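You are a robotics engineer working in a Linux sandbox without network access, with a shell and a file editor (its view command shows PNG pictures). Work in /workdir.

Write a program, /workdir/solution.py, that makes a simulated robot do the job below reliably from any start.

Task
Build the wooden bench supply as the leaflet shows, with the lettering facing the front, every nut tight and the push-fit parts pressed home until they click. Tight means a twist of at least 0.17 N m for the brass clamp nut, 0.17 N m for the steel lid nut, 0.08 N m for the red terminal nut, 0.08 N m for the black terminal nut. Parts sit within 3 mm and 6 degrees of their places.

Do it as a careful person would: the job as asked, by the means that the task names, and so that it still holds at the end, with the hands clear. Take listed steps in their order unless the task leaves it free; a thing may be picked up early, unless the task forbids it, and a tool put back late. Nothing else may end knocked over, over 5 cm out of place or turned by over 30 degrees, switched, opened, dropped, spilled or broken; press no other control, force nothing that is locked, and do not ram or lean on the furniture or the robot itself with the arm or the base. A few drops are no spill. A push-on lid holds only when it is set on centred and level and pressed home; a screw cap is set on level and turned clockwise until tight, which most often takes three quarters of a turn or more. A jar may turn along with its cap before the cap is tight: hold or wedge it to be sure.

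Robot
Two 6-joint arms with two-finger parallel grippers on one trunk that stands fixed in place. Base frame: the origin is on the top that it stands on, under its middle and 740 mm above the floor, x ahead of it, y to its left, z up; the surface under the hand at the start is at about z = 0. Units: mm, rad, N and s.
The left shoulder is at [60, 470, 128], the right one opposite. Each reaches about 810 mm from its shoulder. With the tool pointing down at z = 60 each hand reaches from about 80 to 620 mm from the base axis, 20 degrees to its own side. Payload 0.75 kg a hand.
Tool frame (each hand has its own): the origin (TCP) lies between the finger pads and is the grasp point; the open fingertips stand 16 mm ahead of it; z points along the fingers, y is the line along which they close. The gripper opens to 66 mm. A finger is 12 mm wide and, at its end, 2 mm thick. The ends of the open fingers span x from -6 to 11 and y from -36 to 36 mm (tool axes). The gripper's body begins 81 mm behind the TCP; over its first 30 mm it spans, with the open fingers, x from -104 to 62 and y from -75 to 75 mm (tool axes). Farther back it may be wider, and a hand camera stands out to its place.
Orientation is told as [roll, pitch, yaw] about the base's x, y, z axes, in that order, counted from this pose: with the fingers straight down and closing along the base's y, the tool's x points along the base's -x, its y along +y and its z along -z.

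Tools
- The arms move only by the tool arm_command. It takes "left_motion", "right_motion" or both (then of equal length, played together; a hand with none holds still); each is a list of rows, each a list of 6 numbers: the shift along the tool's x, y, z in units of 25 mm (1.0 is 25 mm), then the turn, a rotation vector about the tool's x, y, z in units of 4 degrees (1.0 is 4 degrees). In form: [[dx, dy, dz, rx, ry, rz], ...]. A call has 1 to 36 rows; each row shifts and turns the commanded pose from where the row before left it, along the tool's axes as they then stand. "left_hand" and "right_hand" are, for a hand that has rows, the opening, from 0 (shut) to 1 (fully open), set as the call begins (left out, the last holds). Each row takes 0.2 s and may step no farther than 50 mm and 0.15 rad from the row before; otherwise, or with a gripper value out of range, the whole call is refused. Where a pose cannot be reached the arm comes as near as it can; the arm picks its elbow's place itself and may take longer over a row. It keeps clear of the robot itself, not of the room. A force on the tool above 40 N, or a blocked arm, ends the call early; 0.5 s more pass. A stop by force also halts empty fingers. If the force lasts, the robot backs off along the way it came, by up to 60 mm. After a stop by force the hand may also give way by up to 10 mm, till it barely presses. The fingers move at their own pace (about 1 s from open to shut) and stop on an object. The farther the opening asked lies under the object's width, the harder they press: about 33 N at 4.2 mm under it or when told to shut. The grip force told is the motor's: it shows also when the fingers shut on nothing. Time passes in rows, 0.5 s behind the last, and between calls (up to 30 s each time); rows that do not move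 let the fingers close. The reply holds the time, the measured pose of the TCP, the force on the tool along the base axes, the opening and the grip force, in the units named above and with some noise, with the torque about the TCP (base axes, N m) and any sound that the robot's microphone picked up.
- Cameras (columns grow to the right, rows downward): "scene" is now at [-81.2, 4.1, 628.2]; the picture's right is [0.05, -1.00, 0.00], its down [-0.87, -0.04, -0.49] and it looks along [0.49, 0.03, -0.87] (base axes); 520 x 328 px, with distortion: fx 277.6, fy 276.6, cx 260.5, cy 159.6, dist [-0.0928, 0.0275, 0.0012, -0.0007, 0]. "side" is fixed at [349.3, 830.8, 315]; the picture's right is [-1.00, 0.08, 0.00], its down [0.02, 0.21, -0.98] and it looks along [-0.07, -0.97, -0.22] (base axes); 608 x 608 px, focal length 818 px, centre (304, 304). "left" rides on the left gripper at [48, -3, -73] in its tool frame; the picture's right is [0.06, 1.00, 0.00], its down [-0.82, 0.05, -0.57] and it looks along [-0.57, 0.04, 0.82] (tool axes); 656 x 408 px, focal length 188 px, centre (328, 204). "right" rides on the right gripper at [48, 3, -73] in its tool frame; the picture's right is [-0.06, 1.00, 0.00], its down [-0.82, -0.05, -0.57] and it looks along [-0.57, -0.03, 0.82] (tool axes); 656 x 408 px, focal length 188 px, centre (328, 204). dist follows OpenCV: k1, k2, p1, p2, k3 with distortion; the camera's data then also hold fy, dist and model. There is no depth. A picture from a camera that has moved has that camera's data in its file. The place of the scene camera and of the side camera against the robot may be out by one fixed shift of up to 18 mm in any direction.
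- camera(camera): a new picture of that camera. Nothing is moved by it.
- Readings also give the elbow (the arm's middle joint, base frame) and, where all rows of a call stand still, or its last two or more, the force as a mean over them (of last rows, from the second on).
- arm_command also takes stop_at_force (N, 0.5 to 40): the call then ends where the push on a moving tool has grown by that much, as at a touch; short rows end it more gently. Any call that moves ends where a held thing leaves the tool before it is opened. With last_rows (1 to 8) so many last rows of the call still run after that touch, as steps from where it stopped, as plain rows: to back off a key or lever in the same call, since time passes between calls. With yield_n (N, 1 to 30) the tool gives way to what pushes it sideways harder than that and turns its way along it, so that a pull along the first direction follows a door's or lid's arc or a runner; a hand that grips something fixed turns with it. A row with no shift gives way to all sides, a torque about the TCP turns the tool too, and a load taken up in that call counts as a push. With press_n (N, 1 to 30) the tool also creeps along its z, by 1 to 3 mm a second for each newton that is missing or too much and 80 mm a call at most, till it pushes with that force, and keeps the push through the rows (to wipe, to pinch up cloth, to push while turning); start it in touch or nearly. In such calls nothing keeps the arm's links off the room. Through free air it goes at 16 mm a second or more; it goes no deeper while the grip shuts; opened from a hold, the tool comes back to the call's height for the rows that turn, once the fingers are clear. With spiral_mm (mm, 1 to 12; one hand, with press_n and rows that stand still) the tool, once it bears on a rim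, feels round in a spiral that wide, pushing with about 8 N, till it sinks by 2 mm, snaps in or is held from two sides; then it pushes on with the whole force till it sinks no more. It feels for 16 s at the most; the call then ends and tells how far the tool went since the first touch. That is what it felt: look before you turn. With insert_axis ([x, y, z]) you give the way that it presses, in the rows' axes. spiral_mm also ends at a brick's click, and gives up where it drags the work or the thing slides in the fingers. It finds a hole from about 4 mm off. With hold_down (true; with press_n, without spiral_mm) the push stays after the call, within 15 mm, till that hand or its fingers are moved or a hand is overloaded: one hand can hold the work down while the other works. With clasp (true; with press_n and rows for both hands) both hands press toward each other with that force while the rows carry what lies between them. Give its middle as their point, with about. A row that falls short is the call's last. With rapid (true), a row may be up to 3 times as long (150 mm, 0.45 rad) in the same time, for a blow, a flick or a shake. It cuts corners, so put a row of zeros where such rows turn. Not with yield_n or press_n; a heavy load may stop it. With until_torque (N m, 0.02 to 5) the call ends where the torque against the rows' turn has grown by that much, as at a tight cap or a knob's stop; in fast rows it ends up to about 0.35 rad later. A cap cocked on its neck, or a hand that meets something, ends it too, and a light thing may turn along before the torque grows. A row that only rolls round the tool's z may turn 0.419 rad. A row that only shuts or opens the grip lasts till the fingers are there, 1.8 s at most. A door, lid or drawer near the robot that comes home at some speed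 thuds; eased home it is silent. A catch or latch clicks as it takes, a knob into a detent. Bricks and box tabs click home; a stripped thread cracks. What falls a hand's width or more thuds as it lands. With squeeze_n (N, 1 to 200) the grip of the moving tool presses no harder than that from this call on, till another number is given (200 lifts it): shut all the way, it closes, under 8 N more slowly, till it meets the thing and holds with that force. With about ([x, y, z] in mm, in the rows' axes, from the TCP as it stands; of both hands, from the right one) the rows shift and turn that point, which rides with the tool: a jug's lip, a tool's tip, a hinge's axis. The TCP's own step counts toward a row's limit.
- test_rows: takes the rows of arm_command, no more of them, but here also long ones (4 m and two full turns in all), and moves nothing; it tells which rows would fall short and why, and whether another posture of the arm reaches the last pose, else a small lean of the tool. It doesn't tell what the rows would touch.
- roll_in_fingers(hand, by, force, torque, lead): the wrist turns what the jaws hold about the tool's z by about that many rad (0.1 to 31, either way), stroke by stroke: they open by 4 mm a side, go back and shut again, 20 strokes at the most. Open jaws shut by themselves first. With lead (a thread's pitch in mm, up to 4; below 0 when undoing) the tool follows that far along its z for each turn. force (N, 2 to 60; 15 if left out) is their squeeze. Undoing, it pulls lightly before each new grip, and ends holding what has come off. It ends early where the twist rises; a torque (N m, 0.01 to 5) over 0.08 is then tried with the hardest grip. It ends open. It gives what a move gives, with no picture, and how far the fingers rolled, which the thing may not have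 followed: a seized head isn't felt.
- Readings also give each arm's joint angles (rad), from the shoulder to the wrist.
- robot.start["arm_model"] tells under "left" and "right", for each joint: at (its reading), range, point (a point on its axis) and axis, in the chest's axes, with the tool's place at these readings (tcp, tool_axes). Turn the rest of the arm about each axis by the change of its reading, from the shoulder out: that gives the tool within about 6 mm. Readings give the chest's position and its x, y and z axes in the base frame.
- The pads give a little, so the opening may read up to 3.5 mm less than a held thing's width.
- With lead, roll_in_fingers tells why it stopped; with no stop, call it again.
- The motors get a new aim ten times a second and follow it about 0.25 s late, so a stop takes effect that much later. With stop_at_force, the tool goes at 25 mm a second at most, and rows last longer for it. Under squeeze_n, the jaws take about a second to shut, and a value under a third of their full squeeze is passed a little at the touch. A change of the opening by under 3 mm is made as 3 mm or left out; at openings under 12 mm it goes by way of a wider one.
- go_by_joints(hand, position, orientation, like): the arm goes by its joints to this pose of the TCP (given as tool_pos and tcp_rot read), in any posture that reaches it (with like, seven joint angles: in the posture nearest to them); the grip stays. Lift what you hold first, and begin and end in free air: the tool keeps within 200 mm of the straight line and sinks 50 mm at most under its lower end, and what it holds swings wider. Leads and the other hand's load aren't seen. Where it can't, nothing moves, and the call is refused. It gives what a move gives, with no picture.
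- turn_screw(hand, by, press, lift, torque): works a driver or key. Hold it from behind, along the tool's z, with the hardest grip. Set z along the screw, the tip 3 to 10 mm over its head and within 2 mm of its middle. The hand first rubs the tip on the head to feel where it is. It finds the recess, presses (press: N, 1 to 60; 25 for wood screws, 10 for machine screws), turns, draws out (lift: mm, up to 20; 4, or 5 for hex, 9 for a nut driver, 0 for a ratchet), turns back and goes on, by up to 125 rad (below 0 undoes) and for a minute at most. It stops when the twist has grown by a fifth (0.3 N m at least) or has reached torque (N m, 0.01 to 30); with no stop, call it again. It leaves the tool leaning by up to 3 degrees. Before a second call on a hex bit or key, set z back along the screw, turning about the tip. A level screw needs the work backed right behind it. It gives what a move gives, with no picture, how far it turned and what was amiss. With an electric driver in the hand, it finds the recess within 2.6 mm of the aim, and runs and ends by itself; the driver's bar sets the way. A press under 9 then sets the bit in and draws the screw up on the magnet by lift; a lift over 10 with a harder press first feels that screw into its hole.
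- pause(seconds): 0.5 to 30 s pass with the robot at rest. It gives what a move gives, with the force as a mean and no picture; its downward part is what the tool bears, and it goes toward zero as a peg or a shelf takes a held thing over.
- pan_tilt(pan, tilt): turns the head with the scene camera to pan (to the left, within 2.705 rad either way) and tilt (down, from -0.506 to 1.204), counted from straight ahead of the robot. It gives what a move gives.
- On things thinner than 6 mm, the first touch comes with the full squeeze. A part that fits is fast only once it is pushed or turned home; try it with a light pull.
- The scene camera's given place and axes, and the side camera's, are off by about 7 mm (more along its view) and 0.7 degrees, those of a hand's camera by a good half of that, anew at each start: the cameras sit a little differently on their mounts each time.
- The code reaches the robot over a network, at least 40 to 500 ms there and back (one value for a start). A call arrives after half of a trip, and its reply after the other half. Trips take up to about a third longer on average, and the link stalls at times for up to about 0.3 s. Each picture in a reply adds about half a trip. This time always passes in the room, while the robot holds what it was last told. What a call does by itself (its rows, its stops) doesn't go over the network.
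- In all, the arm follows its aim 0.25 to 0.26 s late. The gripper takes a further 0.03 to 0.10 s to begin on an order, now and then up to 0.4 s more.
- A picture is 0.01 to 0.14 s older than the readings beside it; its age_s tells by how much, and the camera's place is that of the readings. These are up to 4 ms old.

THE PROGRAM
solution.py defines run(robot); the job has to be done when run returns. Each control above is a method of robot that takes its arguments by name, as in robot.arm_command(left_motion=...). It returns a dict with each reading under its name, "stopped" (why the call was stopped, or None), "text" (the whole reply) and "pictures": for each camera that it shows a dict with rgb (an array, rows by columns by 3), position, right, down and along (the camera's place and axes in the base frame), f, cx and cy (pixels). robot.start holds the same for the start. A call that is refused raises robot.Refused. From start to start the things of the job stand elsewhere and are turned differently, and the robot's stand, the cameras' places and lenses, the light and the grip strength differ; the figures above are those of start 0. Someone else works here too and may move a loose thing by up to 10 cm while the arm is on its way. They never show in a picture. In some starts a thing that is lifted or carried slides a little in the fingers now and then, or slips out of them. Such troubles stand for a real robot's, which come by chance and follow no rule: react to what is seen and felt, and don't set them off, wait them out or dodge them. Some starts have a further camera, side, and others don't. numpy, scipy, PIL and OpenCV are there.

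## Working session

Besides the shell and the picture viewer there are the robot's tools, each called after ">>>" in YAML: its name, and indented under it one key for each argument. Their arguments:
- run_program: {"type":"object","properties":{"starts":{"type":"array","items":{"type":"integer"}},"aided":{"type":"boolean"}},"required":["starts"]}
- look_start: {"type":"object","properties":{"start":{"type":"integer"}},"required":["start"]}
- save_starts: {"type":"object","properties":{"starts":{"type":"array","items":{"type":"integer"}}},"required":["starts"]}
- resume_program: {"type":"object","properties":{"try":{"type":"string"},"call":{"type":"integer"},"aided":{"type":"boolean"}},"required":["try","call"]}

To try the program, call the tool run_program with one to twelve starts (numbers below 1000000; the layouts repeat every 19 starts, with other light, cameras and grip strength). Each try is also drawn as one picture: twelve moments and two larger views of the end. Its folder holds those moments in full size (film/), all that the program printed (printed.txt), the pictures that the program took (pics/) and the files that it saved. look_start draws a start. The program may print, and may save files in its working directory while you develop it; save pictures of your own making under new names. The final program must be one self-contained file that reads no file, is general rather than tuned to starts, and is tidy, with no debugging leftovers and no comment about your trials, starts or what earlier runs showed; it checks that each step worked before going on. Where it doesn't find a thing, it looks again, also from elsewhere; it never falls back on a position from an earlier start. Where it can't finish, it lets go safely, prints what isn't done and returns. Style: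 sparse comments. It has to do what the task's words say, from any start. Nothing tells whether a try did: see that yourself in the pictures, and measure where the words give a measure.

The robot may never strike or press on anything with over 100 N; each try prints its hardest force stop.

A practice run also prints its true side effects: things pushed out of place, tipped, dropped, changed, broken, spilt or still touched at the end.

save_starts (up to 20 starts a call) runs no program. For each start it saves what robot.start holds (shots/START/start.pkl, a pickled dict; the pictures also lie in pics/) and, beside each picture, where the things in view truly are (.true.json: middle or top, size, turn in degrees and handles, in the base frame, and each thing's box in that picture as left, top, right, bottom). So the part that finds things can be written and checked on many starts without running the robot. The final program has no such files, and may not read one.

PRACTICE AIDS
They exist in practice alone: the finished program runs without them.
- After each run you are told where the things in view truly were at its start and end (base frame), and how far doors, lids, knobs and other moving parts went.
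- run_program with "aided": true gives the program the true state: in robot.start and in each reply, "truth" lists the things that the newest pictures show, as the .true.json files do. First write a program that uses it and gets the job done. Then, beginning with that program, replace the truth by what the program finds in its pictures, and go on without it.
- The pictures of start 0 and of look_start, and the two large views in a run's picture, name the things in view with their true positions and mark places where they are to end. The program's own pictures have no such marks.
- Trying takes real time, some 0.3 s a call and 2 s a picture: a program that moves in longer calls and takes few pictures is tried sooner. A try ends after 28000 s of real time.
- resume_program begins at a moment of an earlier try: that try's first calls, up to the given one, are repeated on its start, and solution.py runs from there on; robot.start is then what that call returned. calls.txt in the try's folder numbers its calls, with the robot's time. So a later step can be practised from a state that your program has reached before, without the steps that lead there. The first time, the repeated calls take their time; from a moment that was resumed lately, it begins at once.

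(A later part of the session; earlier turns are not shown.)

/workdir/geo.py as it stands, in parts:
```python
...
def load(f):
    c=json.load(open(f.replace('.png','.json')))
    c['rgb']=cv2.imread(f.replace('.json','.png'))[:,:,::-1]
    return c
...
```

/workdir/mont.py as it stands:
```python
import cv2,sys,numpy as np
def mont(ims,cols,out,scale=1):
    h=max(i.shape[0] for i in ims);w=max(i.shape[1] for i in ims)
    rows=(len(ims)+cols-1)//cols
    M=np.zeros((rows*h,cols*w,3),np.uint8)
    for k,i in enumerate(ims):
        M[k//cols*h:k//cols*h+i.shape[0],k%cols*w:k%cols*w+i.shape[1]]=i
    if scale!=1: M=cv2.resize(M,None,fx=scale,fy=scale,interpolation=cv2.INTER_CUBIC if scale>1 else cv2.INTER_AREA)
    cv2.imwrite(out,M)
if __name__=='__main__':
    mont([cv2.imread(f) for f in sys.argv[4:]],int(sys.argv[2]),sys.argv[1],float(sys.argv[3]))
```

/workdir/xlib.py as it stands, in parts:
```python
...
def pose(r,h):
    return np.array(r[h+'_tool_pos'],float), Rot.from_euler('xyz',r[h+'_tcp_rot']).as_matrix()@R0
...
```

```bash
mkdir -p /workdir/src; cd /workdir; cat > src/a_base.py <<'E'
"""Builds the wooden bench supply with two arms, guided by the hand cameras."""
import cv2
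import numpy as np
from scipy.spatial.transform import Rotation

DEG = np.pi / 180
X, Y, Z = np.eye(3)
DOWN = np.diag([-1.0, 1.0, -1.0])
norm = np.linalg.norm


def unit(v):
    return np.asarray(v, float) / max(norm(v), 1e-9)


def rot(v):
    return cv2.Rodrigues(np.asarray(v, float))[0]


def rotvec(R):
    return Rotation.from_matrix(R[:3, :3]).as_rotvec()


def frame(p=(0, 0, 0), R=None):
    T = np.eye(4)
    T[:3, 3] = p
    if R is not None:
        T[:3, :3] = R[:3, :3]
    return T


def spin(axis, degrees):
    return frame(R=rot(np.asarray(axis, float) * degrees * DEG))


def shift(x=0.0, y=0.0, z=0.0):
    return frame((x, y, z))


def inv(T):
    return frame(-T[:3, :3].T @ T[:3, 3], T[:3, :3].T)


def apply(T, points):
    return np.asarray(points, float) @ T[:3, :3].T + T[:3, 3]


def nudge(T, d):
    """Shifts and turns a pose about its own origin, in the outer frame's axes."""
    return frame(T[:3, 3] + d[:3], rot(d[3:]) @ T[:3, :3])


def gap6(A, B):
    """The nudge that takes pose A to pose B."""
    return np.r_[B[:3, 3] - A[:3, 3], rotvec(B[:3, :3] @ A[:3, :3].T)]


def wrap(a, period=360.0):
    return (a + period / 2) % period - period / 2


def heading(v):
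    return np.arctan2(v[1], v[0]) / DEG


def tilt_of(v, axis=Z):
    return np.arccos(np.clip(unit(v) @ unit(axis), -1, 1)) / DEG


def lean(a, b):
    """The least rotation that takes direction a to direction b."""
    return rot(unit(np.cross(a, b)) * tilt_of(a, b) * DEG)
E
cat > src/c_shape.py <<'E'
# ---------------------------------------------------------------- solid shapes

FILM = 0.004


class Solid:
    """A convex prism between two matching outlines; a decal is one of no thickness."""

    def __init__(self, low, high, colour, smooth=False, decal=False, weight=1.0):
        self.low, self.high = np.array(low, float), np.array(high, float)
        self.colour, self.smooth, self.decal, self.weight = colour, smooth, decal, weight

    def moved(self, T):
        return Solid(apply(T, self.low), apply(T, self.high), self.colour, self.smooth, self.decal, self.weight)


def prism(outline, z0, z1, colour, top=None, **kind):
    top = outline if top is None else top
    return Solid(np.c_[outline, np.full(len(outline), z0)], np.c_[top, np.full(len(top), z1)], colour, **kind)


def rectangle(x0, x1, y0, y1):
    return [(x0, y0), (x1, y0), (x1, y1), (x0, y1)]


def circle(x, y, r, n=20):
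    a = np.arange(n) * 2 * np.pi / n
    return np.c_[np.cos(a), np.sin(a)] * r * (1 + 3.3 / n ** 2) + (x, y)


def box(x0, x1, y0, y1, z0, z1, colour, **kind):
    return prism(rectangle(x0, x1, y0, y1), z0, z1, colour, **kind)


def rod(x, y, r, z0, z1, colour, top=None, n=20, **kind):
    return prism(circle(x, y, r, n), z0, z1, colour, circle(x, y, top or r, n), smooth=True, **kind)


def decal(outline, z, colour, layer=1, **kind):
    return prism(outline, z - FILM, z + layer * FILM, colour, decal=True, **kind)


class Shape:
    """A union of solids that rays can be cast at."""

    def __init__(self, solids):
        self.solids = solids
        planes, edges, self.first = [], [], []
        for s in solids:
            n, k = len(s.low), len(planes)
            middle = (s.low.mean(0) + s.high.mean(0)) / 2
            up = np.cross(s.high - s.high.mean(0), np.roll(s.high, -1, 0) - s.high.mean(0)).sum(0)
            sides = np.cross(np.roll(s.high, -1, 0) - s.low, s.high - np.roll(s.low, -1, 0))
            down = np.cross(s.low - s.low.mean(0), np.roll(s.low, -1, 0) - s.low.mean(0)).sum(0)
            for normal, point in zip([*sides, down, up], [*s.low, s.low[0], s.high[0]]):
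                normal = unit(normal) * np.sign(normal @ (point - middle))
                planes.append([*normal, normal @ point, *s.colour, s.weight])
            self.first.append(k)
            for i in range(n):
                j = (i + 1) % n
                edges.append([*s.high[i], *s.high[j], k + (n + 1 if s.decal else i), k + n + 1, 0, s.weight])
                if not s.decal:
                    edges.append([*s.low[i], *s.low[j], k + i, k + n, 0, s.weight])
                    edges.append([*s.low[j], *s.high[j], k + i, k + j, s.smooth, s.weight])
        planes, edges = np.array(planes), np.array(edges)
        edges = edges[edges[:, 9] > 0]
        self.normal, self.offset, self.colour = planes[:, :3], planes[:, 3], planes[:, 4:7]
        self.weight = planes[:, 7]
        self.ends = edges[:, :6].reshape(-1, 2, 3)
        self.faces, self.smooth, self.edge_weight = edges[:, 6:8].astype(int), edges[:, 8] > 0, edges[:, 9]
        self.last = self.first[1:] + [len(planes)]
        corners = [np.r_[s.low, s.high] for s in solids]
        self.corners = np.vstack(corners)
        self.middles = np.array([(c.min(0) + c.max(0)) / 2 for c in corners])
        self.radii = np.array([norm(c - m, axis=1).max() for c, m in zip(corners, self.middles)])
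        self.middle = (self.corners.min(0) + self.corners.max(0)) / 2
        self.radius = norm(self.corners - self.middle, axis=1).max()

    def cast(self, origin, rays):
        """For each ray, how many ray lengths away the first face lies, and which face it is."""
        depth, face = np.full(len(rays), np.inf), np.full(len(rays), -1)
        to = self.middles - origin
        along = to @ (rays / norm(rays, axis=1)[:, None]).T
        near = ((to ** 2).sum(1) - self.radii ** 2)[:, None] < along ** 2
        room = self.offset - self.normal @ origin
        for k in np.flatnonzero(near.any(1)):
            i, a, b = np.flatnonzero(near[k]), self.first[k], self.last[k]
            slope = self.normal[a:b] @ rays[i].T + 1e-12
            t = room[a:b, None] / slope
            entry = np.where(slope < 0, t, -np.inf)
            enter = entry.max(0)
            hit = (enter < np.where(slope > 0, t, np.inf).min(0)) & (enter > 0) & (enter < depth[i])
            depth[i[hit]], face[i[hit]] = enter[hit], a + entry[:, hit].argmax(0)
        return depth, face
E
cat > src/d_view.py <<'E'
# ---------------------------------------------------------------- pictures and pose fitting

class View:
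    """A picture with its pinhole camera; pose takes camera axes to the world."""

    def __init__(self, picture, gains=1.0):
        rgb = np.ascontiguousarray(picture['rgb'])
        self.f, self.centre = float(picture['f']), np.array([picture['cx'], picture['cy']], float) - 0.5
        if np.any(picture.get('dist', 0)):
            K = np.array([[self.f, 0, self.centre[0]], [0, picture.get('fy', self.f), self.centre[1]], [0, 0, 1]])
            square = K.copy()
            square[1, 1] = self.f
            rgb = cv2.undistort(rgb, K, np.array(picture['dist'], float), None, square)
        self.rgb = rgb.astype(np.float32) * np.float32(gains)
        u, _, vt = np.linalg.svd(np.c_[picture['right'], picture['down'], picture['along']])
        self.pose = frame(picture['position'], u @ vt)
        self.size = np.array(rgb.shape[1::-1])
        self.blind = np.zeros(rgb.shape[:2], np.uint8)

    def pixels(self, points):
        """Pixels of points given in camera axes."""
        return points[..., :2] / np.maximum(points[..., 2:], 1e-3) * self.f + self.centre

    def project(self, points):
        return self.pixels(apply(inv(self.pose), points))

    def rays(self, uv):
        uv = np.asarray(uv, float)
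        return np.concatenate([(uv - self.centre) / self.f, np.ones_like(uv[..., :1])], -1)

    def on_level(self, uv, z=0.0):
        d = self.rays(uv) @ self.pose[:3, :3].T
        return self.pose[:3, 3] + d * (z - self.pose[2, 3]) / np.minimum(d[..., 2:], -1e-3)

    def sample(self, uv, image=None):
        uv = np.asarray(uv, np.float32)
        grid = uv.reshape(len(uv), -1, 2)
        image = self.rgb if image is None else image
        out = cv2.remap(image, grid, None, cv2.INTER_LINEAR, borderMode=cv2.BORDER_REPLICATE)
        return out.reshape(uv.shape[:-1] + image.shape[2:])

    def sees(self, uv):
        inside = np.all((uv > 1) & (uv < self.size - 2), -1)
        ij = np.clip(np.rint(uv), 0, self.size - 1).astype(int)
        return inside & (self.blind[ij[..., 1], ij[..., 0]] == 0)


def likeness(seen, colour):
    """0..1: whether a seen colour could be this material under some shading and gloss."""
    bright = np.sqrt((colour ** 2).sum(-1, keepdims=True)) + 1e-3
    shade = np.clip((seen * colour).sum(-1, keepdims=True) / bright ** 2, 0.45, 1.45)
    off = seen - shade * colour
    grey = off.mean(-1, keepdims=True)
    off = ((off - grey) ** 2).sum(-1) + 0.6 * grey[..., 0] ** 2
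    return 1 / (1 + (off / (9 + 0.065 * np.sqrt((seen ** 2).sum(-1))) ** 2) ** 2)


def cast_all(view, things, uv):
    """Depth, colour, normal and index of the nearest of some (shape, pose) at each pixel."""
    n = len(uv)
    depth, colour, normal, which = np.full(n, np.inf), np.zeros((n, 3)), np.zeros((n, 3)), np.full(n, -1)
    rays = view.rays(uv)
    for k, (shape, T) in enumerate(things):
        C = inv(T) @ view.pose
        d, face = shape.cast(C[:3, 3], rays @ C[:3, :3].T)
        hit = d < depth
        depth[hit], which[hit] = d[hit], k
        colour[hit], normal[hit] = shape.colour[face[hit]], shape.normal[face[hit]] @ T[:3, :3].T
    return depth, colour, normal, which


class Outline:
    """Points along those edges of a shape that a view should show, with the colours beside them."""

    def __init__(self, view, shape, T, others=(), spacing=2.5):
        self.view = view
        C = inv(view.pose) @ T
        facing = (shape.normal @ inv(C)[:3, 3] > shape.offset)[shape.faces]
        ends = apply(C, shape.ends)
        edge = np.flatnonzero(np.where(shape.smooth, facing.sum(1) == 1, facing.any(1)) & (ends[..., 2].max(1) > 15))
        length = norm(ends[edge, 1] - ends[edge, 0], axis=1) * view.f / np.maximum(ends[edge, :, 2].mean(1), 50)
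        reach = np.cumsum(length)
        at = np.arange(spacing / 2, reach[-1] if len(reach) else 0, spacing)
        k = np.searchsorted(reach, at)
        self.edge, self.part = edge[k], (1 - (reach[k] - at) / length[k])[:, None]
        self.points = self.on(shape)
        q = apply(C, self.points)
        uv = view.pixels(q)
        tangent = view.pixels(q + 1e-3 * (ends[self.edge, 1] - ends[self.edge, 0])) - uv
        self.across = tangent[:, ::-1] * (1, -1) / (norm(tangent, axis=1)[:, None] + 1e-12)
        keep = view.sees(uv) & (q[:, 2] > 15)
        self.select(keep)
        uv, z = uv[keep], q[keep, 2]
        sides = cast_all(view, [(shape, T), *others], np.r_[uv - 0.06 * self.across, uv + 0.06 * self.across])
        depth, colour, normal, which = (v.reshape(2, len(uv), *v.shape[1:]) for v in sides)
        flush = (normal[0] * normal[1]).sum(1) > 0.8
        same = np.abs(colour[0] - colour[1]).sum(1) < 1
        joined = depth.max(0) < z + 1.0
        self.colours, self.known = colour.transpose(1, 0, 2), np.isfinite(depth).T
        self.weight = shape.edge_weight[self.edge] * np.where(same & self.known.all(1), 0.6, 1.0)
        self.select((depth.min(0) > z - 0.8) & (which == 0).any(0) & ~(flush & same & joined))

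    def on(self, shape):
        return shape.ends[self.edge, 0] * (1 - self.part) + shape.ends[self.edge, 1] * self.part

    def select(self, keep):
        for name, value in list(vars(self).items()):
            if isinstance(value, np.ndarray):
                setattr(self, name, value[keep])

    def scan(self, T, span):
        """How much each place across each edge, within span pixels, looks like that edge."""
        view = self.view
        self.uv = view.project(apply(T, self.points))
        s = np.arange(-2 * span - 4, 2 * span + 5) / 2
        line = self.uv[:, None] + s[:, None] * self.across[:, None]
        along = (self.across[:, ::-1] * (1, -1))[:, None]
        seen = (view.sample(line - along) + view.sample(line) + view.sample(line + along)) / 3
        level = np.log(seen + 25)
        step = norm(level[:, 4:-2] - level[:, 2:-4], axis=2)
        before, after = seen[:, :-6], seen[:, 6:]
        fits = 1.0
        for k, (own, other) in enumerate(((before, after), (after, before))):
            colour, known = self.colours[:, k, None], self.known[:, k, None]
            fits = fits * np.where(known, 0.15 + 0.85 * likeness(own, colour), 1.0)
            crossed = known & (np.abs(self.colours[:, 0] - self.colours[:, 1]).sum(1) > 1)[:, None]
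            fits = fits * np.where(crossed, 1 - 0.4 * np.clip(likeness(other, colour) - likeness(own, colour), 0, 1), 1)
        a, b, c = step[:, :-2], step[:, 1:-1], step[:, 2:]
        peak = (b >= a) & (b > c) & view.sees(line[:, 4:-4])
        self.offsets = s[4:-4] + 0.25 * (a - c) / np.minimum(a - 2 * b + c, -1e-6) * peak
        self.match = peak * fits[:, 1:-1] * b ** 2 / (b ** 2 + 0.09 ** 2) * (0.6 + 0.4 * b / (b.max(1)[:, None] + 1e-6))

    def pull(self, T, sigma):
        """Each point's distance to its likeliest edge, a weight, and the distance's change with the pose."""
        view = self.view
        world = apply(T, self.points)
        q = apply(inv(view.pose), world)
        moved = ((view.pixels(q) - self.uv) * self.across).sum(1)
        off = self.offsets - moved[:, None]
        vote = self.match * np.exp(-0.5 * (off / sigma) ** 2)
        total = vote.sum(1)
        slope = np.c_[self.across, -(self.across * q[:, :2]).sum(1) / q[:, 2]] * (view.f / q[:, 2:])
        slope = slope @ view.pose[:3, :3].T
        self.support = vote.max(1)
        return (vote * off).sum(1) / (total + 1e-9), self.weight * total / (total + 0.15), \
            np.c_[slope, np.cross(world - T[:3, 3], slope)]


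def belief(mm, degrees, axes=np.eye(3)):
    """A pose's precision matrix, from its spreads along and about some axes."""
    A = np.kron(np.eye(2), axes[:3, :3])
    return A @ np.diag(1 / np.r_[np.broadcast_to(mm, 3), np.broadcast_to(degrees, 3) * DEG] ** 2.0) @ A.T


class Fit:
    """The pose at which a shape's edges best match one or more views."""

    def __init__(self, shape, views, guess, prior, others=(), spans=(6, 3, 2), anchor=None, spacing=2.5):
        anchor = guess if anchor is None else anchor
        T, self.precision, self.score, self.count = guess, prior, 0.0, 0
        for span in spans:
            outlines = [Outline(v, shape, T, others, spacing) for v in views]
            self.outlines = outlines = [o for o in outlines if len(o.points) > 3]
            if not outlines:
                break
            for o in outlines:
                o.scan(T, span)
            for sigma in np.geomspace(0.5 * span, max(0.2 * span, 0.5), 6):
                off, weight, J = (np.concatenate(v) for v in zip(*(o.pull(T, sigma) for o in outlines)))
                weight = weight / (1.0 + 0.3 * sigma ** 2)
                self.precision = J.T @ (J * weight[:, None]) + prior
                T = nudge(T, np.linalg.solve(self.precision, J.T @ (off * weight) + prior @ gap6(T, anchor)))
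        for o in self.outlines:
            o.pull(T, 0.7)
            self.count += o.weight.sum()
            self.score += o.support @ o.weight
        self.score /= max(self.count, 10)
        self.pose = T
E
cat > build.py <<'E'
import glob,sys
def source(upto='z'):
    return '\n\n'.join(open(f).read() for f in sorted(glob.glob('/workdir/src/*.py')) if f.split('/')[-1][0]<=upto)
if __name__=='__main__':
    open('/workdir/solution.py','w').write(source()+(('\n\n'+open(sys.argv[1]).read()) if len(sys.argv)>1 else ''))
E
cat > dev.py <<'E'
import glob,pickle,json,time
for _f in sorted(glob.glob('/workdir/src/*.py')): exec(compile(open(_f).read(),_f,'exec'))
from mont import mont
np.set_printoptions(precision=2,suppress=True,linewidth=170)
def overlay(view,items,scale=3,roi=None,pad=14,flip=True,size=None,label=None):
    "items: list of (shape,T) or (shape,T,others)"
    os_=[Outline(view,it[0],it[1],it[2] if len(it)>2 else (),1.0) for it in items]
    uvs=[view.project(apply(it[1],o.points)) for o,it in zip(os_,items)]
    if roi is None:
        u=uvs[0] if len(uvs) and len(uvs[0]) else np.array([[0,0],view.size])
        lo=np.maximum(u.min(0)-pad,0).astype(int);hi=np.minimum(u.max(0)+pad,view.size).astype(int)
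    else: lo,hi=np.array(roi[:2]),np.array(roi[2:])
    if size: scale=size/max(hi-lo)
    im=np.clip(view.rgb[lo[1]:hi[1],lo[0]:hi[0],::-1],0,255).astype(np.uint8)
    im=cv2.resize(im,None,fx=scale,fy=scale,interpolation=cv2.INTER_CUBIC)
    for k,uv in enumerate(uvs):
        for p in np.rint((uv-lo+.5)*scale-.5).astype(int):
            if 0<=p[0]<im.shape[1] and 0<=p[1]<im.shape[0]: cv2.circle(im,tuple(p),0 if scale<5 else 1,[(0,255,255),(255,0,255),(255,255,0),(0,255,0)][k%4],-1)
    im=np.ascontiguousarray(im[::-1,::-1]) if flip else im
    if label: cv2.putText(im,str(label),(3,14),0,.5,(0,0,0),3);cv2.putText(im,str(label),(3,14),0,.5,(255,255,255),1)
    return im
def rough_blind(v):
    dark=(cv2.GaussianBlur(v.rgb,(0,0),1).max(2)<75).astype(np.uint8)
    dark=cv2.morphologyEx(dark,cv2.MORPH_OPEN,np.ones((3,3)))
    m=np.zeros_like(dark)
    for poly in ([(0,205),(90,195),(180,195),(268,168),(274,190),(215,380),(200,408),(0,408)],[(656,205),(566,195),(476,195),(388,168),(382,190),(441,380),(456,408),(656,408)]):
        cv2.fillPoly(m,[np.array(poly)],1)
    v.blind=cv2.dilate(m,np.ones((9,9)))
def fit_params(make,params,free,obs,prior_sd=1.0,rounds=3,span=2,pose_prior=None):
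    """obs: list of [views,T,others]; refines poses and params jointly"""
    p0=dict(params)
    for it in range(rounds):
        shape=make(params);alts=[make({**params,k:params[k]+0.05}) for k in free]
        H=np.eye(len(free))/prior_sd**2;g=np.array([(p0[k]-params[k])/prior_sd**2 for k in free])
        sc=[]
        for ob in obs:
            pr=belief(20,8) if pose_prior is None else pose_prior(ob[1])
            F=Fit(shape,ob[0],ob[1],pr,ob[2],spans=(span+1,span),spacing=1.5);ob[1]=T=F.pose;sc.append(F.score)
            A=[];W=[];R=[]
            for o in F.outlines:
                off,w,J=o.pull(T,0.5*span)
                Jp=np.array([(((o.on(a)-o.points)@T[:3,:3].T)*J[:,:3]).sum(1)/0.05 for a in alts]).T
                A.append(np.c_[J,Jp]);W.append(w);R.append(off)
            if not A: continue
            A=np.vstack(A);W=np.concatenate(W);R=np.concatenate(R)
            M=A.T@(A*W[:,None]);b=A.T@(W*R);M[:6,:6]+=pr
            K=M[6:,:6]@np.linalg.inv(M[:6,:6]);H+=M[6:,6:]-K@M[:6,6:];g+=b[6:]-K@b[:6]
        d=np.linalg.solve(H,g)
        for k,x in zip(free,d): params[k]=params[k]+x
    sd=np.sqrt(np.diag(np.linalg.inv(H)))
    print('score',np.array(sc));print(', '.join(f'{k}={params[k]:.2f}({s:.2f})' for k,s in zip(free,sd)))
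    return params
E
cat > fitcase.py <<'E'
from dev import *
WOOD=(150,92,60);BLACK=(45,45,48);NYLON=(195,185,175);STEEL=(170,168,180);BRASS=(160,100,40)
def make(p):
    p=type('P',(),p);s=[box(-75,75,-85,85,0,p.fl,WOOD)]
    for k in(-1,1):
        s+=[box(k*p.wo,k*75,-85,85,p.fl,p.h,WOOD),box(k*p.wi,k*p.wo,-p.s0,p.s0,p.fl,p.h,WOOD)]
        s+=[box(k*p.wi,k*p.wo,j*p.s1,j*85,p.fl,p.h,WOOD) for j in(-1,1)]
        s+=[rod(k*p.px,p.py,p.pr,p.fl,p.ph,BRASS,n=12),rod(k*p.px,p.py,p.sr,p.ph,p.sh,STEEL,n=12)]
        s+=[rod(k*p.ox,y,p.orr,p.fl,p.oh,NYLON,n=12) for y in(p.oy0,p.oy1)]
    s+=[rod(0,p.by,p.padr,p.fl,p.padh,BLACK,n=32),rod(0,p.by,p.slr,p.padh,p.slh,NYLON),rod(0,p.by,p.br,p.slh,p.bh,STEEL,n=12)]
    return Shape(s)
P=dict(fl=6,wo=70,wi=65,h=66,s0=76,s1=81,px=53,py=60,pr=4,ph=66,sr=3,sh=92,ox=45,oy0=-23,oy1=-47,orr=3.5,oh=16,by=42,padr=23,padh=8,slr=6.5,slh=33,br=3,bh=54)
if __name__=='__main__':
  S=pickle.load(open('runs/006_start0/shots.pkl','rb'))
  obs=[];sh=make(P)
  cor=[[-15.99,-4.,-2.44,1.52,-4.36,-0.74],[-6.44,3.02,0.96,0.61,-2.02,-0.68],[-4.19,2.36,2.35,1.15,-2.76,-0.67],[2.02,-0.72,3.44,1.15,-2.21,-1.17],[1.53,-5.27,1.88,0.51,-1.81,-0.2]]
  T0=shift(278,-5,0)@spin(Z,-94)
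  for i in range(5):
    v=View(S[i]['pic']);rough_blind(v);c=np.array(cor[i]);c[3:]*=DEG;v.read=v.pose;v.pose=nudge(v.pose,c)
    t=time.time();F=Fit(sh,[v],T0,belief(20,8));print(F.score,F.count,time.time()-t)
    obs.append([[v],F.pose,()])
  fit_params(make,P,list(P),obs,2,rounds=8)
  for o in obs:
    v=o[0][0];print(gap6(v.read,T0@inv(o[1])@v.pose)*[1,1,1,57.3,57.3,57.3])
  sh=make(P);pickle.dump(P,open('v/caseP.pkl','wb'))
  mont([overlay(o[0][0],[(sh,o[1])],size=1000) for o in obs[2:4]],2,'v/a.png')
E
python3 fitcase.py
```

```text
0.323892769076816 566.8 0.04060006141662598
0.340140828310686 857.3999999999999 0.05861401557922363
0.29699208743159233 814.1999999999999 0.05661296844482422
0.27881964336761533 951.8 0.06276392936706543
0.24350620104359852 999.9999999999999 0.06235361099243164
score [0.46 0.5  0.43 0.46 0.42]
fl=8.38(0.72), wo=70.61(0.12), wi=66.20(0.02), h=68.23(0.72), s0=77.48(0.07), s1=80.36(0.06), px=54.41(0.05), py=62.11(0.07), pr=3.56(0.03), ph=66.59(0.75), sr=2.88(0.04), sh=91.59(0.74), ox=46.11(0.07), oy0=-24.16(0.09), oy1=-48.19(0.09), orr=3.84(0.04), oh=16.80(0.76), by=42.06(0.07), padr=22.75(0.16), padh=8.61(0.85), slr=7.40(0.07), slh=27.15(0.80), br=2.65(0.06), bh=53.66(0.80)
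[-7.48 -2.98  0.    1.21 -1.29 -1.1 ]
[-5.47  1.17  1.21  1.43 -1.41 -1.06]
[-0.22  2.36  2.66  1.51 -1.44 -1.07]
[ 2.62  0.14  3.28  1.15 -2.   -1.15]
[ 0.86 -7.13  1.6   0.56 -1.76 -1.32]
```

View /workdir/v/a.png

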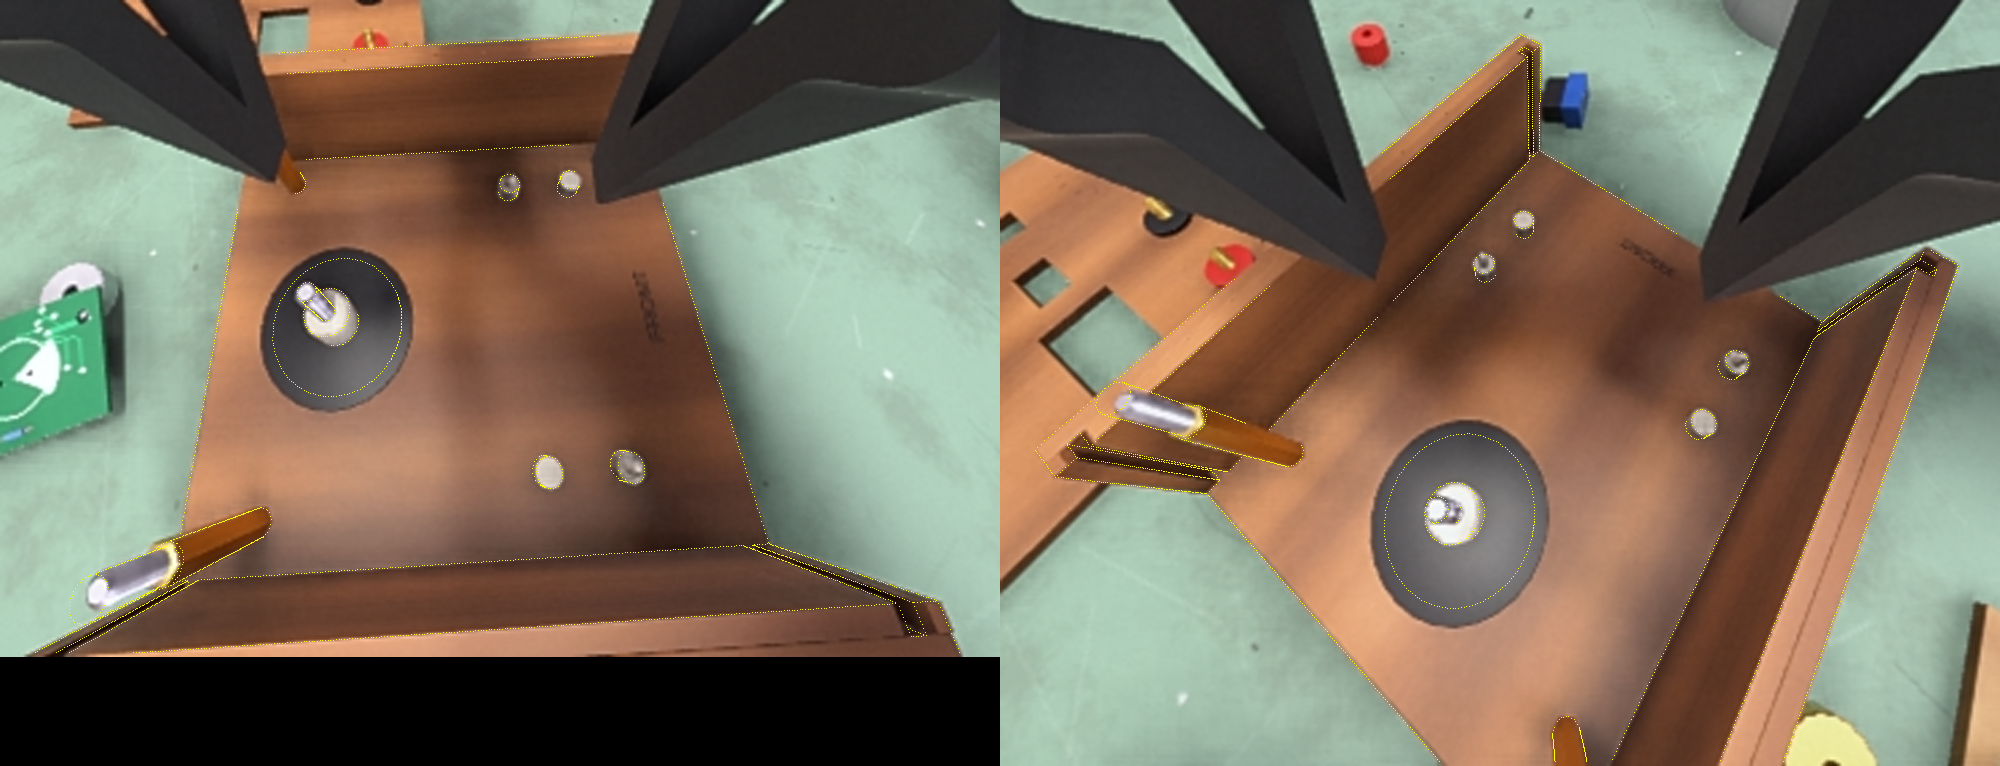

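```bash
cd /workdir; cat > src/b_kin.py <<'E'
# ---------------------------------------------------------------- arm geometry

SIDE = {'left': -1, 'right': 1}
UPPER, CRANK, FORE, HAND = 305.94, 0.1974, 300.0, 199.8
JOINT_LOW = np.array([-3.05, -1.81, 0.035, -3.05, -1.83, -3.05])
JOINT_HIGH = np.array([3.05, 1.22, 3.10, 3.05, 2.199, 3.05])


def shoulder(hand):
    return np.array([60.0, -470.0 * SIDE[hand], 128.0])


def links(hand, q):
    """The frames behind each of the six joints; the last one is the tool's."""
    s = SIDE[hand]
    waist = frame(shoulder(hand), rot(Z * s * q[0]))
    upper = waist @ frame(R=rot(Y * q[1]))
    elbow = upper @ frame(UPPER * np.array([np.sin(CRANK), 0, np.cos(CRANK)]), rot(Y * q[2]))
    fore = elbow @ frame(Z * FORE, rot(Z * s * q[3]))
    wrist = fore @ frame(R=rot(Y * q[4]))
    return waist, upper, elbow, fore, wrist, wrist @ frame(Z * HAND, rot(Z * s * q[5]))


def forward(hand, q):
    return links(hand, q)[-1]


def joints(hand, T):
    """Joint angles of the elbow-up posture for a tool pose, or None beyond the arm's length."""
    s = SIDE[hand]
    w = T[:3, 3] - HAND * T[:3, 2] - shoulder(hand)
    d = norm(w)
    if not 60 < d < UPPER + FORE - 0.5:
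        return None
    turn = np.arctan2(w[1], w[0])
    upper = np.arctan2(np.hypot(w[0], w[1]), w[2]) - np.arccos((UPPER ** 2 + d ** 2 - FORE ** 2) / (2 * UPPER * d))
    fore = upper + np.arccos((d ** 2 - UPPER ** 2 - FORE ** 2) / (2 * UPPER * FORE))
    W = (rot(Z * turn) @ rot(Y * fore)).T @ T[:3, :3]
    return np.array([s * turn, upper - CRANK, fore - upper + CRANK, s * np.arctan2(W[1, 2], W[0, 2]),
                     np.arccos(np.clip(W[2, 2], -1, 1)), s * np.arctan2(W[2, 1], -W[2, 0])])
E
cat > xlib.py <<'E'
import sys; sys.path.insert(0,'/workdir')
import glob,pickle,json,time
for _f in sorted(glob.glob('/workdir/src/[a-d]*.py')): exec(compile(open(_f).read(),_f,'exec'))
np.set_printoptions(precision=2,suppress=True,linewidth=160)
def pose(r,h): return frame(r[h+'_tool_pos'],Rotation.from_euler('xyz',r[h+'_tcp_rot']).as_matrix()@DOWN)
def tool(p,yaw=0,pitch=0,roll=0): return frame(p,rot(Z*yaw*DEG)@rot(Y*pitch*DEG)@rot(X*roll*DEG)@DOWN)
def row(A,B):
    D=inv(A)@B;return list(D[:3,3]/25)+list(rotvec(D)/(4*DEG))
def ok(h,T):
    q=joints(h,T)
    return q is not None and np.all(q>JOINT_LOW+.08) and np.all(q<JOINT_HIGH-.08) and q[2]>.5 and q[4]>.3 and abs(q[3])<1.5
class XX:
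    def __init__(s,robot):
        s.robot=robot;s.r=robot.start;s.cmd={h:pose(s.r,h) for h in('left','right')};s.shots=[];s.log=[]
    def path(s,h,T):
        A=s.cmd[h];qa,qb=joints(h,A),joints(h,T)
        n=int(max(1,np.ceil(norm(T[:3,3]-A[:3,3])/35),np.ceil(np.abs(qb-qa).max()/.1),np.ceil(abs((qb-qa)[5]-(qb-qa)[0])/.1)))
        if n==1:return [T]
        out=[]
        for t in np.arange(1,n+1)/n:
            B=forward(h,qa+(qb-qa)*t);B[:3,3]=A[:3,3]+(T[:3,3]-A[:3,3])*t;out.append(B)
        return out
    def go(s,h,T,**k):
        if not ok(h,T): print('unreachable',h,T[:3,3]); return None
        P=[s.cmd[h]]+s.path(h,T);R=[row(a,b) for a,b in zip(P,P[1:])]
        for i in range(0,len(R),36): r=s.r=s.robot.arm_command(**{h+'_motion':R[i:i+36]},**k)
        s.cmd[h]=T
        s.log.append((h,T,pose(r,h),r[h+'_joint angles'],r[h+'_ft_force'],r[h+'_wrist_torque'],r['time_s']))
        if r['stopped'] or norm(pose(r,h)[:3,3]-T[:3,3])>20:
            print(h,T[:3,3],r['text']); s.cmd[h]=pose(r,h)
        return r
    def shot(s,h,tag=''):
        c=s.robot.camera(camera=h)
        s.shots.append(dict(tag=tag,h=h,pic=c['pictures'][h],r={k:v for k,v in s.r.items() if k not in('pictures','truth')},cmd=s.cmd[h]))
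    def save(s): pickle.dump((s.shots,s.log,s.robot.start.get('truth')),open('shots.pkl','wb'))
E
cat > solution.py <<'E'
import sys; sys.path.insert(0,'/workdir')
from xlib import *
def run(robot):
    x=XX(robot);rng=np.random.default_rng(1)
    c=np.array(robot.start['truth'][0]['centre'])
    for h in('left','right'):
        x.go(h,tool([250,-400*SIDE[h],250]))
    for h in('left','right'):
        s=SIDE[h]
        x.go(h,tool([c[0],c[1]-60*s,180],s*40))
        n=0
        while n<22:
            T=tool([0,0,0],s*60+rng.uniform(-150,150),*(rng.uniform(-25,25,2) if n%2 else (0,0)))
            T[:3,3]=np.r_[c[:2]+rng.uniform(-30,30,2),40]-T[:3,2]*rng.uniform(105,170)
            if not ok(h,T) or T[2,3]<135:continue
            x.go(h,T);x.shot(h,'big');n+=1
        T=tool([c[0],c[1]-30*s,150],s*60);x.go(h,T);x.shot(h,'small')
        for j,st in enumerate([.003,.003,.003,.01,.01,.01]):
            for sg in [1]*4+[-1]*8+[1]*4:
                q=joints(h,x.cmd[h]);q[j]+=sg*st*1.5
                x.go(h,forward(h,q));x.shot(h,f'j{j}')
        x.go(h,tool([250,-400*s,250]))
    x.save()
E
```

```text
(no output)
```

>>> run_program:
  starts: [0,16]
  aided: true

```text
start 0: the program ran to its end; ended at 416 s after 490 calls; force stops 0; side effects: none; picture: runs/007_start0/film.png
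truly, at the start (base frame, mm): plywood supply case middle [278.0, -5.0, 46.0], turned -94.0 degrees; ring transformer middle [138.0, 317.0, 15.0], turned -79.0 degrees; steel clamp disc middle [223.0, 221.0, 18.0], turned -90.0 degrees; green regulator board middle [450.0, 2.0, 17.0], turned 12.0 degrees; cream front panel middle [433.0, 193.0, 36.0], turned -90.0 degrees; black back panel middle [478.0, 193.0, 36.0], turned -90.0 degrees; plywood supply lid middle [360.0, -185.0, 17.0], turned -91.0 degrees; brass clamp nut middle [314.0, 103.0, 8.0], turned -92.0 degrees; blue smoothing capacitor middle [403.0, 278.0, 11.0], turned 75.0 degrees; finned heat sink middle [303.0, 274.0, 9.0], turned -49.0 degrees; steel lid nut middle [459.0, 71.0, 8.0], turned -81.0 degrees; steel lid nut middle [416.0, -30.0, 8.0], turned -125.0 degrees; black panel voltmeter middle [363.0, -355.0, 12.0], turned -114.0 degrees; red rocker switch middle [273.0, -322.0, 8.0], turned 151.0 degrees; blue charging outlet middle [154.0, -74.0, 8.0], turned -159.0 degrees; white voltage knob middle [150.0, -363.0, 9.0], turned 122.0 degrees
truly, at the end (base frame, mm): plywood supply case middle [278.0, -5.0, 46.0], turned -94.0 degrees; ring transformer middle [138.0, 317.0, 15.0], turned -79.0 degrees; steel clamp disc middle [223.0, 221.0, 18.0], turned -90.0 degrees; green regulator board middle [450.0, 2.0, 17.0], turned 12.0 degrees; cream front panel middle [433.0, 193.0, 36.0], turned -90.0 degrees; black back panel middle [478.0, 193.0, 36.0], turned -90.0 degrees; plywood supply lid middle [360.0, -185.0, 17.0], turned -91.0 degrees; brass clamp nut middle [314.0, 103.0, 8.0], turned -92.0 degrees; blue smoothing capacitor middle [403.0, 278.0, 11.0], turned 75.0 degrees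; finned heat sink middle [303.0, 274.0, 9.0], turned -49.0 degrees; steel lid nut middle [459.0, 71.0, 8.0], turned -81.0 degrees; steel lid nut middle [416.0, -30.0, 8.0], turned -125.0 degrees; black panel voltmeter middle [363.0, -355.0, 12.0], turned -114.0 degrees; red rocker switch middle [273.0, -322.0, 8.0], turned 151.0 degrees; blue charging outlet middle [154.0, -74.0, 8.0], turned -159.0 degrees; white voltage knob middle [150.0, -363.0, 9.0], turned 122.0 degrees

start 16: the program ran to its end; ended at 531 s after 486 calls; force stops 0; side effects: none; picture: runs/007_start16/film.png
truly, at the start (base frame, mm): plywood supply case middle [296.0, -12.0, 46.0], turned -88.0 degrees; ring transformer middle [148.0, 286.0, 15.0], turned -91.0 degrees; steel clamp disc middle [223.0, 221.0, 18.0], turned -90.0 degrees; green regulator board middle [553.0, 250.0, 8.0], turned 43.0 degrees; cream front panel middle [433.0, 194.0, 36.0], turned -90.0 degrees; black back panel middle [478.0, 194.0, 36.0], turned -90.0 degrees; plywood supply lid middle [384.0, -369.0, 17.0], turned -107.0 degrees; brass clamp nut middle [308.0, 103.0, 8.0], turned -83.0 degrees; blue smoothing capacitor middle [337.0, 175.0, 17.0], turned 70.0 degrees; finned heat sink middle [308.0, -143.0, 9.0], turned 106.0 degrees; steel lid nut middle [443.0, 28.0, 8.0], turned -139.0 degrees; steel lid nut middle [415.0, -27.0, 8.0], turned -109.0 degrees; black panel voltmeter middle [441.0, -123.0, 12.0], turned 162.0 degrees; red rocker switch middle [74.0, -68.0, 8.0], turned -76.0 degrees; blue charging outlet middle [134.0, -81.0, 8.0], turned -152.0 degrees; white voltage knob middle [306.0, -198.0, 9.0], turned -67.0 degrees
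truly, at the end (base frame, mm): plywood supply case middle [296.0, -12.0, 46.0], turned -88.0 degrees; ring transformer middle [148.0, 286.0, 15.0], turned -91.0 degrees; steel clamp disc middle [223.0, 221.0, 18.0], turned -90.0 degrees; green regulator board middle [553.0, 250.0, 8.0], turned 43.0 degrees; cream front panel middle [433.0, 194.0, 36.0], turned -90.0 degrees; black back panel middle [478.0, 194.0, 36.0], turned -90.0 degrees; plywood supply lid middle [384.0, -369.0, 17.0], turned -107.0 degrees; brass clamp nut middle [308.0, 103.0, 8.0], turned -83.0 degrees; blue smoothing capacitor middle [337.0, 175.0, 17.0], turned 70.0 degrees; finned heat sink middle [308.0, -143.0, 9.0], turned 106.0 degrees; steel lid nut middle [443.0, 28.0, 8.0], turned -139.0 degrees; steel lid nut middle [415.0, -27.0, 8.0], turned -109.0 degrees; black panel voltmeter middle [441.0, -123.0, 12.0], turned 162.0 degrees; red rocker switch middle [74.0, -68.0, 8.0], turned -76.0 degrees; blue charging outlet middle [134.0, -81.0, 8.0], turned -152.0 degrees; white voltage knob middle [306.0, -198.0, 9.0], turned -67.0 degrees
```

```bash
cd /workdir; ls -l --time-style=full-iso runs/007_start*/solution.py runs/007_start*/shots.pkl; df -h /workdir | tail -1; cat > an1.py <<'E'
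from dev import *
import fitcase as fc
from xlib import pose
P=dict(fl=6,wo=70.6,wi=66.2,h=66,s0=77.4,s1=80.4,px=54.4,py=62.1,pr=3.6,ph=64.3,sr=2.9,sh=89.4,ox=46.1,oy0=-24.1,oy1=-48.1,orr=3.8,oh=14.5,by=42,padr=27,padh=7,slr=7.4,slh=25,br=2.7,bh=51.5)
sh=fc.make(P)
def search(shape,v,T,prior,n=10,good=0.45):
    rng=np.random.default_rng(0);best=None
    for k in range(n):
        G=T if k==0 else nudge(T,rng.normal(size=6)*[7,7,4,0,0,1.5*DEG])
        F=Fit(shape,[v],G,prior,spans=(14,8,4,2),anchor=T,spacing=3)
        if best is None or F.score>best.score:best=F
        if best.score>good:break
    return best
out={}
for st in(0,16):
    S,L,tr=pickle.load(open(f'runs/007_start{st}/shots.pkl','rb'))
    T0=shift(*tr[0]['centre'][:2])@spin(Z,tr[0]['yaw']);prev=T0;res=[]
    for s in S:
        v=View(s['pic']);rough_blind(v)
        F=search(sh,v,prev if s['tag'][0]=='j' else T0,belief(20,6));prev=F.pose
        F=Fit(sh,[v],F.pose,belief(50,20),spans=(2,2),spacing=1.5)
        res.append(dict(h=s['h'],tag=s['tag'],score=F.score,cam=v.pose,true=T0@inv(F.pose)@v.pose,tool=pose(s['r'],s['h']),cmd=s['cmd'],q=s['r'][s['h']+'_joint angles'],fit=F.pose))
    out[st]=res
    print(np.array([r['score'] for r in res if r['tag']=='big']))
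pickle.dump(out,open('v/an1.pkl','wb'))
E
time python3 an1.py; python3 - <<'E'
from dev import *
out=pickle.load(open('v/an1.pkl','rb'))
R=[r for r in out[0] if r['h']=='left']
print('FK check',np.array([gap6(forward('left',np.delete(r['q'],2)),r['tool'])*[1,1,1,57,57,57] for r in R[:22]]).std(0),np.array([gap6(forward('left',np.delete(r['q'],2)),r['tool'])*[1,1,1,57,57,57] for r in R[:22]]).mean(0))
for r in R[:22]:
    print(r['score'].round(2),gap6(r['tool'],r['true']@inv(r['cam'])@r['tool'])*[1,1,1,57,57,57],(joints('left',r['tool'])-joints('left',r['cmd']))*1000)
E
```

```text
-rw-r--r-- 1 agent agent 191726575 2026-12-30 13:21:52.123501660 +0000 runs/007_start0/shots.pkl
-rw-r--r-- 1 agent agent       986 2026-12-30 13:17:21.464317177 +0000 runs/007_start0/solution.py
-rw-r--r-- 1 agent agent 191726667 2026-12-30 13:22:24.483500460 +0000 runs/007_start16/shots.pkl
-rw-r--r-- 1 agent agent       986 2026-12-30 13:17:20.903016801 +0000 runs/007_start16/solution.py
/dev/vda        252G  2.1G   80G   3% /
[0.49 0.5  0.5  0.44 0.42 0.47 0.44 0.5  0.5  0.45 0.45 0.44 0.52 0.51 0.51 0.48 0.46 0.47 0.51 0.52 0.52 0.43 0.61 0.46 0.53 0.53 0.37 0.5  0.28 0.29 0.53
 0.53 0.6  0.48 0.59 0.46 0.6  0.5  0.52 0.32 0.24 0.38 0.53 0.56]
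[0.62 0.2  0.53 0.23 0.53 0.55 0.61 0.36 0.31 0.13 0.52 0.35 0.58 0.41 0.56 0.5  0.61 0.64 0.27 0.6  0.57 0.21 0.51 0.47 0.6  0.52 0.62 0.49 0.52 0.54 0.58
 0.62 0.51 0.58 0.54 0.53 0.53 0.58 0.59 0.48 0.56 0.55 0.59 0.59]
FK check [0.28 0.26 0.32 0.08 0.06 0.06] [-0.16  0.36  0.32  0.01 -0.01  0.04]
0.49 [ 2.09  4.59 -0.27  1.43 -1.89 -0.91] [-3.82 -7.88 12.86 -4.37 -4.02 10.43]
0.5 [-6.31  1.17 -1.7   0.87 -1.78 -0.97] [ 1.05 18.79 -2.53 -9.26  2.44  0.66]
0.5 [ 1.41  4.6  -0.93  1.2  -1.93 -0.67] [ 5.45 -4.92  6.04 -8.53  2.83  6.26]
0.44 [ 4.97  4.42 -2.95  1.39 -2.   -1.15] [  8.63  20.44 -15.64 -15.31  11.91  13.2 ]
0.42 [-0.12 -7.73 -0.8   0.88 -1.48 -0.86] [ -2.83 -11.69  15.53  -1.58  -5.07  -8.01]
0.47 [ 2.91  0.28  3.97  0.47 -2.01 -0.81] [-1.34 19.58 -1.54 -5.55 -0.56  7.98]
0.44 [-2.16  4.15 -0.68  1.28 -1.57 -0.82] [  9.21  18.66  -3.37 -10.58   1.9   -4.39]
0.5 [-7.52  0.48 -0.82  0.77 -1.5  -0.51] [ 1.74 -2.81  4.49 -5.45  1.44 -7.09]
0.5 [ 5.49  1.17 -0.39  1.12 -1.9  -0.75] [  9.83  25.89 -12.79 -11.96   7.9    8.07]
0.45 [-2.3  -6.    0.35  0.48 -1.26 -1.2 ] [-0.1  18.36 -5.96 -6.85  1.38 -4.23]
0.45 [-3.97 -5.88 -1.16  0.78 -1.28 -0.64] [  8.75 -10.29  14.88  -8.45  -7.1    6.96]
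0.44 [-4.49 -2.23 -1.18  1.23 -1.21 -1.89] [ 6.81 12.87 -3.8  -8.35 -1.89 10.99]
0.52 [-5.03  1.88 -0.77  1.08 -1.38 -0.79] [-0.22 -6.29 11.14 -0.49 -2.06  9.27]
0.51 [-2.85 -4.89 -0.35  0.81 -1.48 -1.1 ] [ 5.03 -5.91 -2.99 -5.47 -2.68 -4.85]
0.51 [-3.25 -5.71 -0.58  0.68 -1.06 -1.09] [ 4.07 19.44 -8.13 -3.38  2.17 -6.12]
0.48 [-0.44  5.13 -1.71  1.35 -1.82 -1.27] [  0.77  18.71  -8.62 -10.69   8.38  14.1 ]
0.46 [-0.46  4.89 -0.78  1.45 -1.79 -0.8 ] [ 7.53 -9.66  9.57 -5.98 -3.6   7.14]
0.47 [-6.77 -2.44 -1.21  0.9  -1.46 -1.32] [ 0.54 15.54 -2.78 -4.25  0.12 -2.17]
0.51 [-4.68  1.07 -1.35  1.39 -1.19 -0.9 ] [  9.04  -8.59   8.02 -11.81  -2.01  10.14]
0.52 [-1.34  5.4  -3.37  1.63 -1.56 -1.29] [ 8.4   6.04 -8.97 -9.72  1.48 10.81]
0.52 [ 2.24  4.5  -0.48  1.42 -1.78 -0.89] [ 0.3  25.85 -5.23 -3.24  6.06 12.18]
0.43 [ 1.94  3.2   1.75  0.93 -1.82 -0.83] [  5.75 -11.38  16.31  -4.45  -9.8   -4.76]
real	1m15.341s
user	1m14.441s
sys	0m0.694s
```

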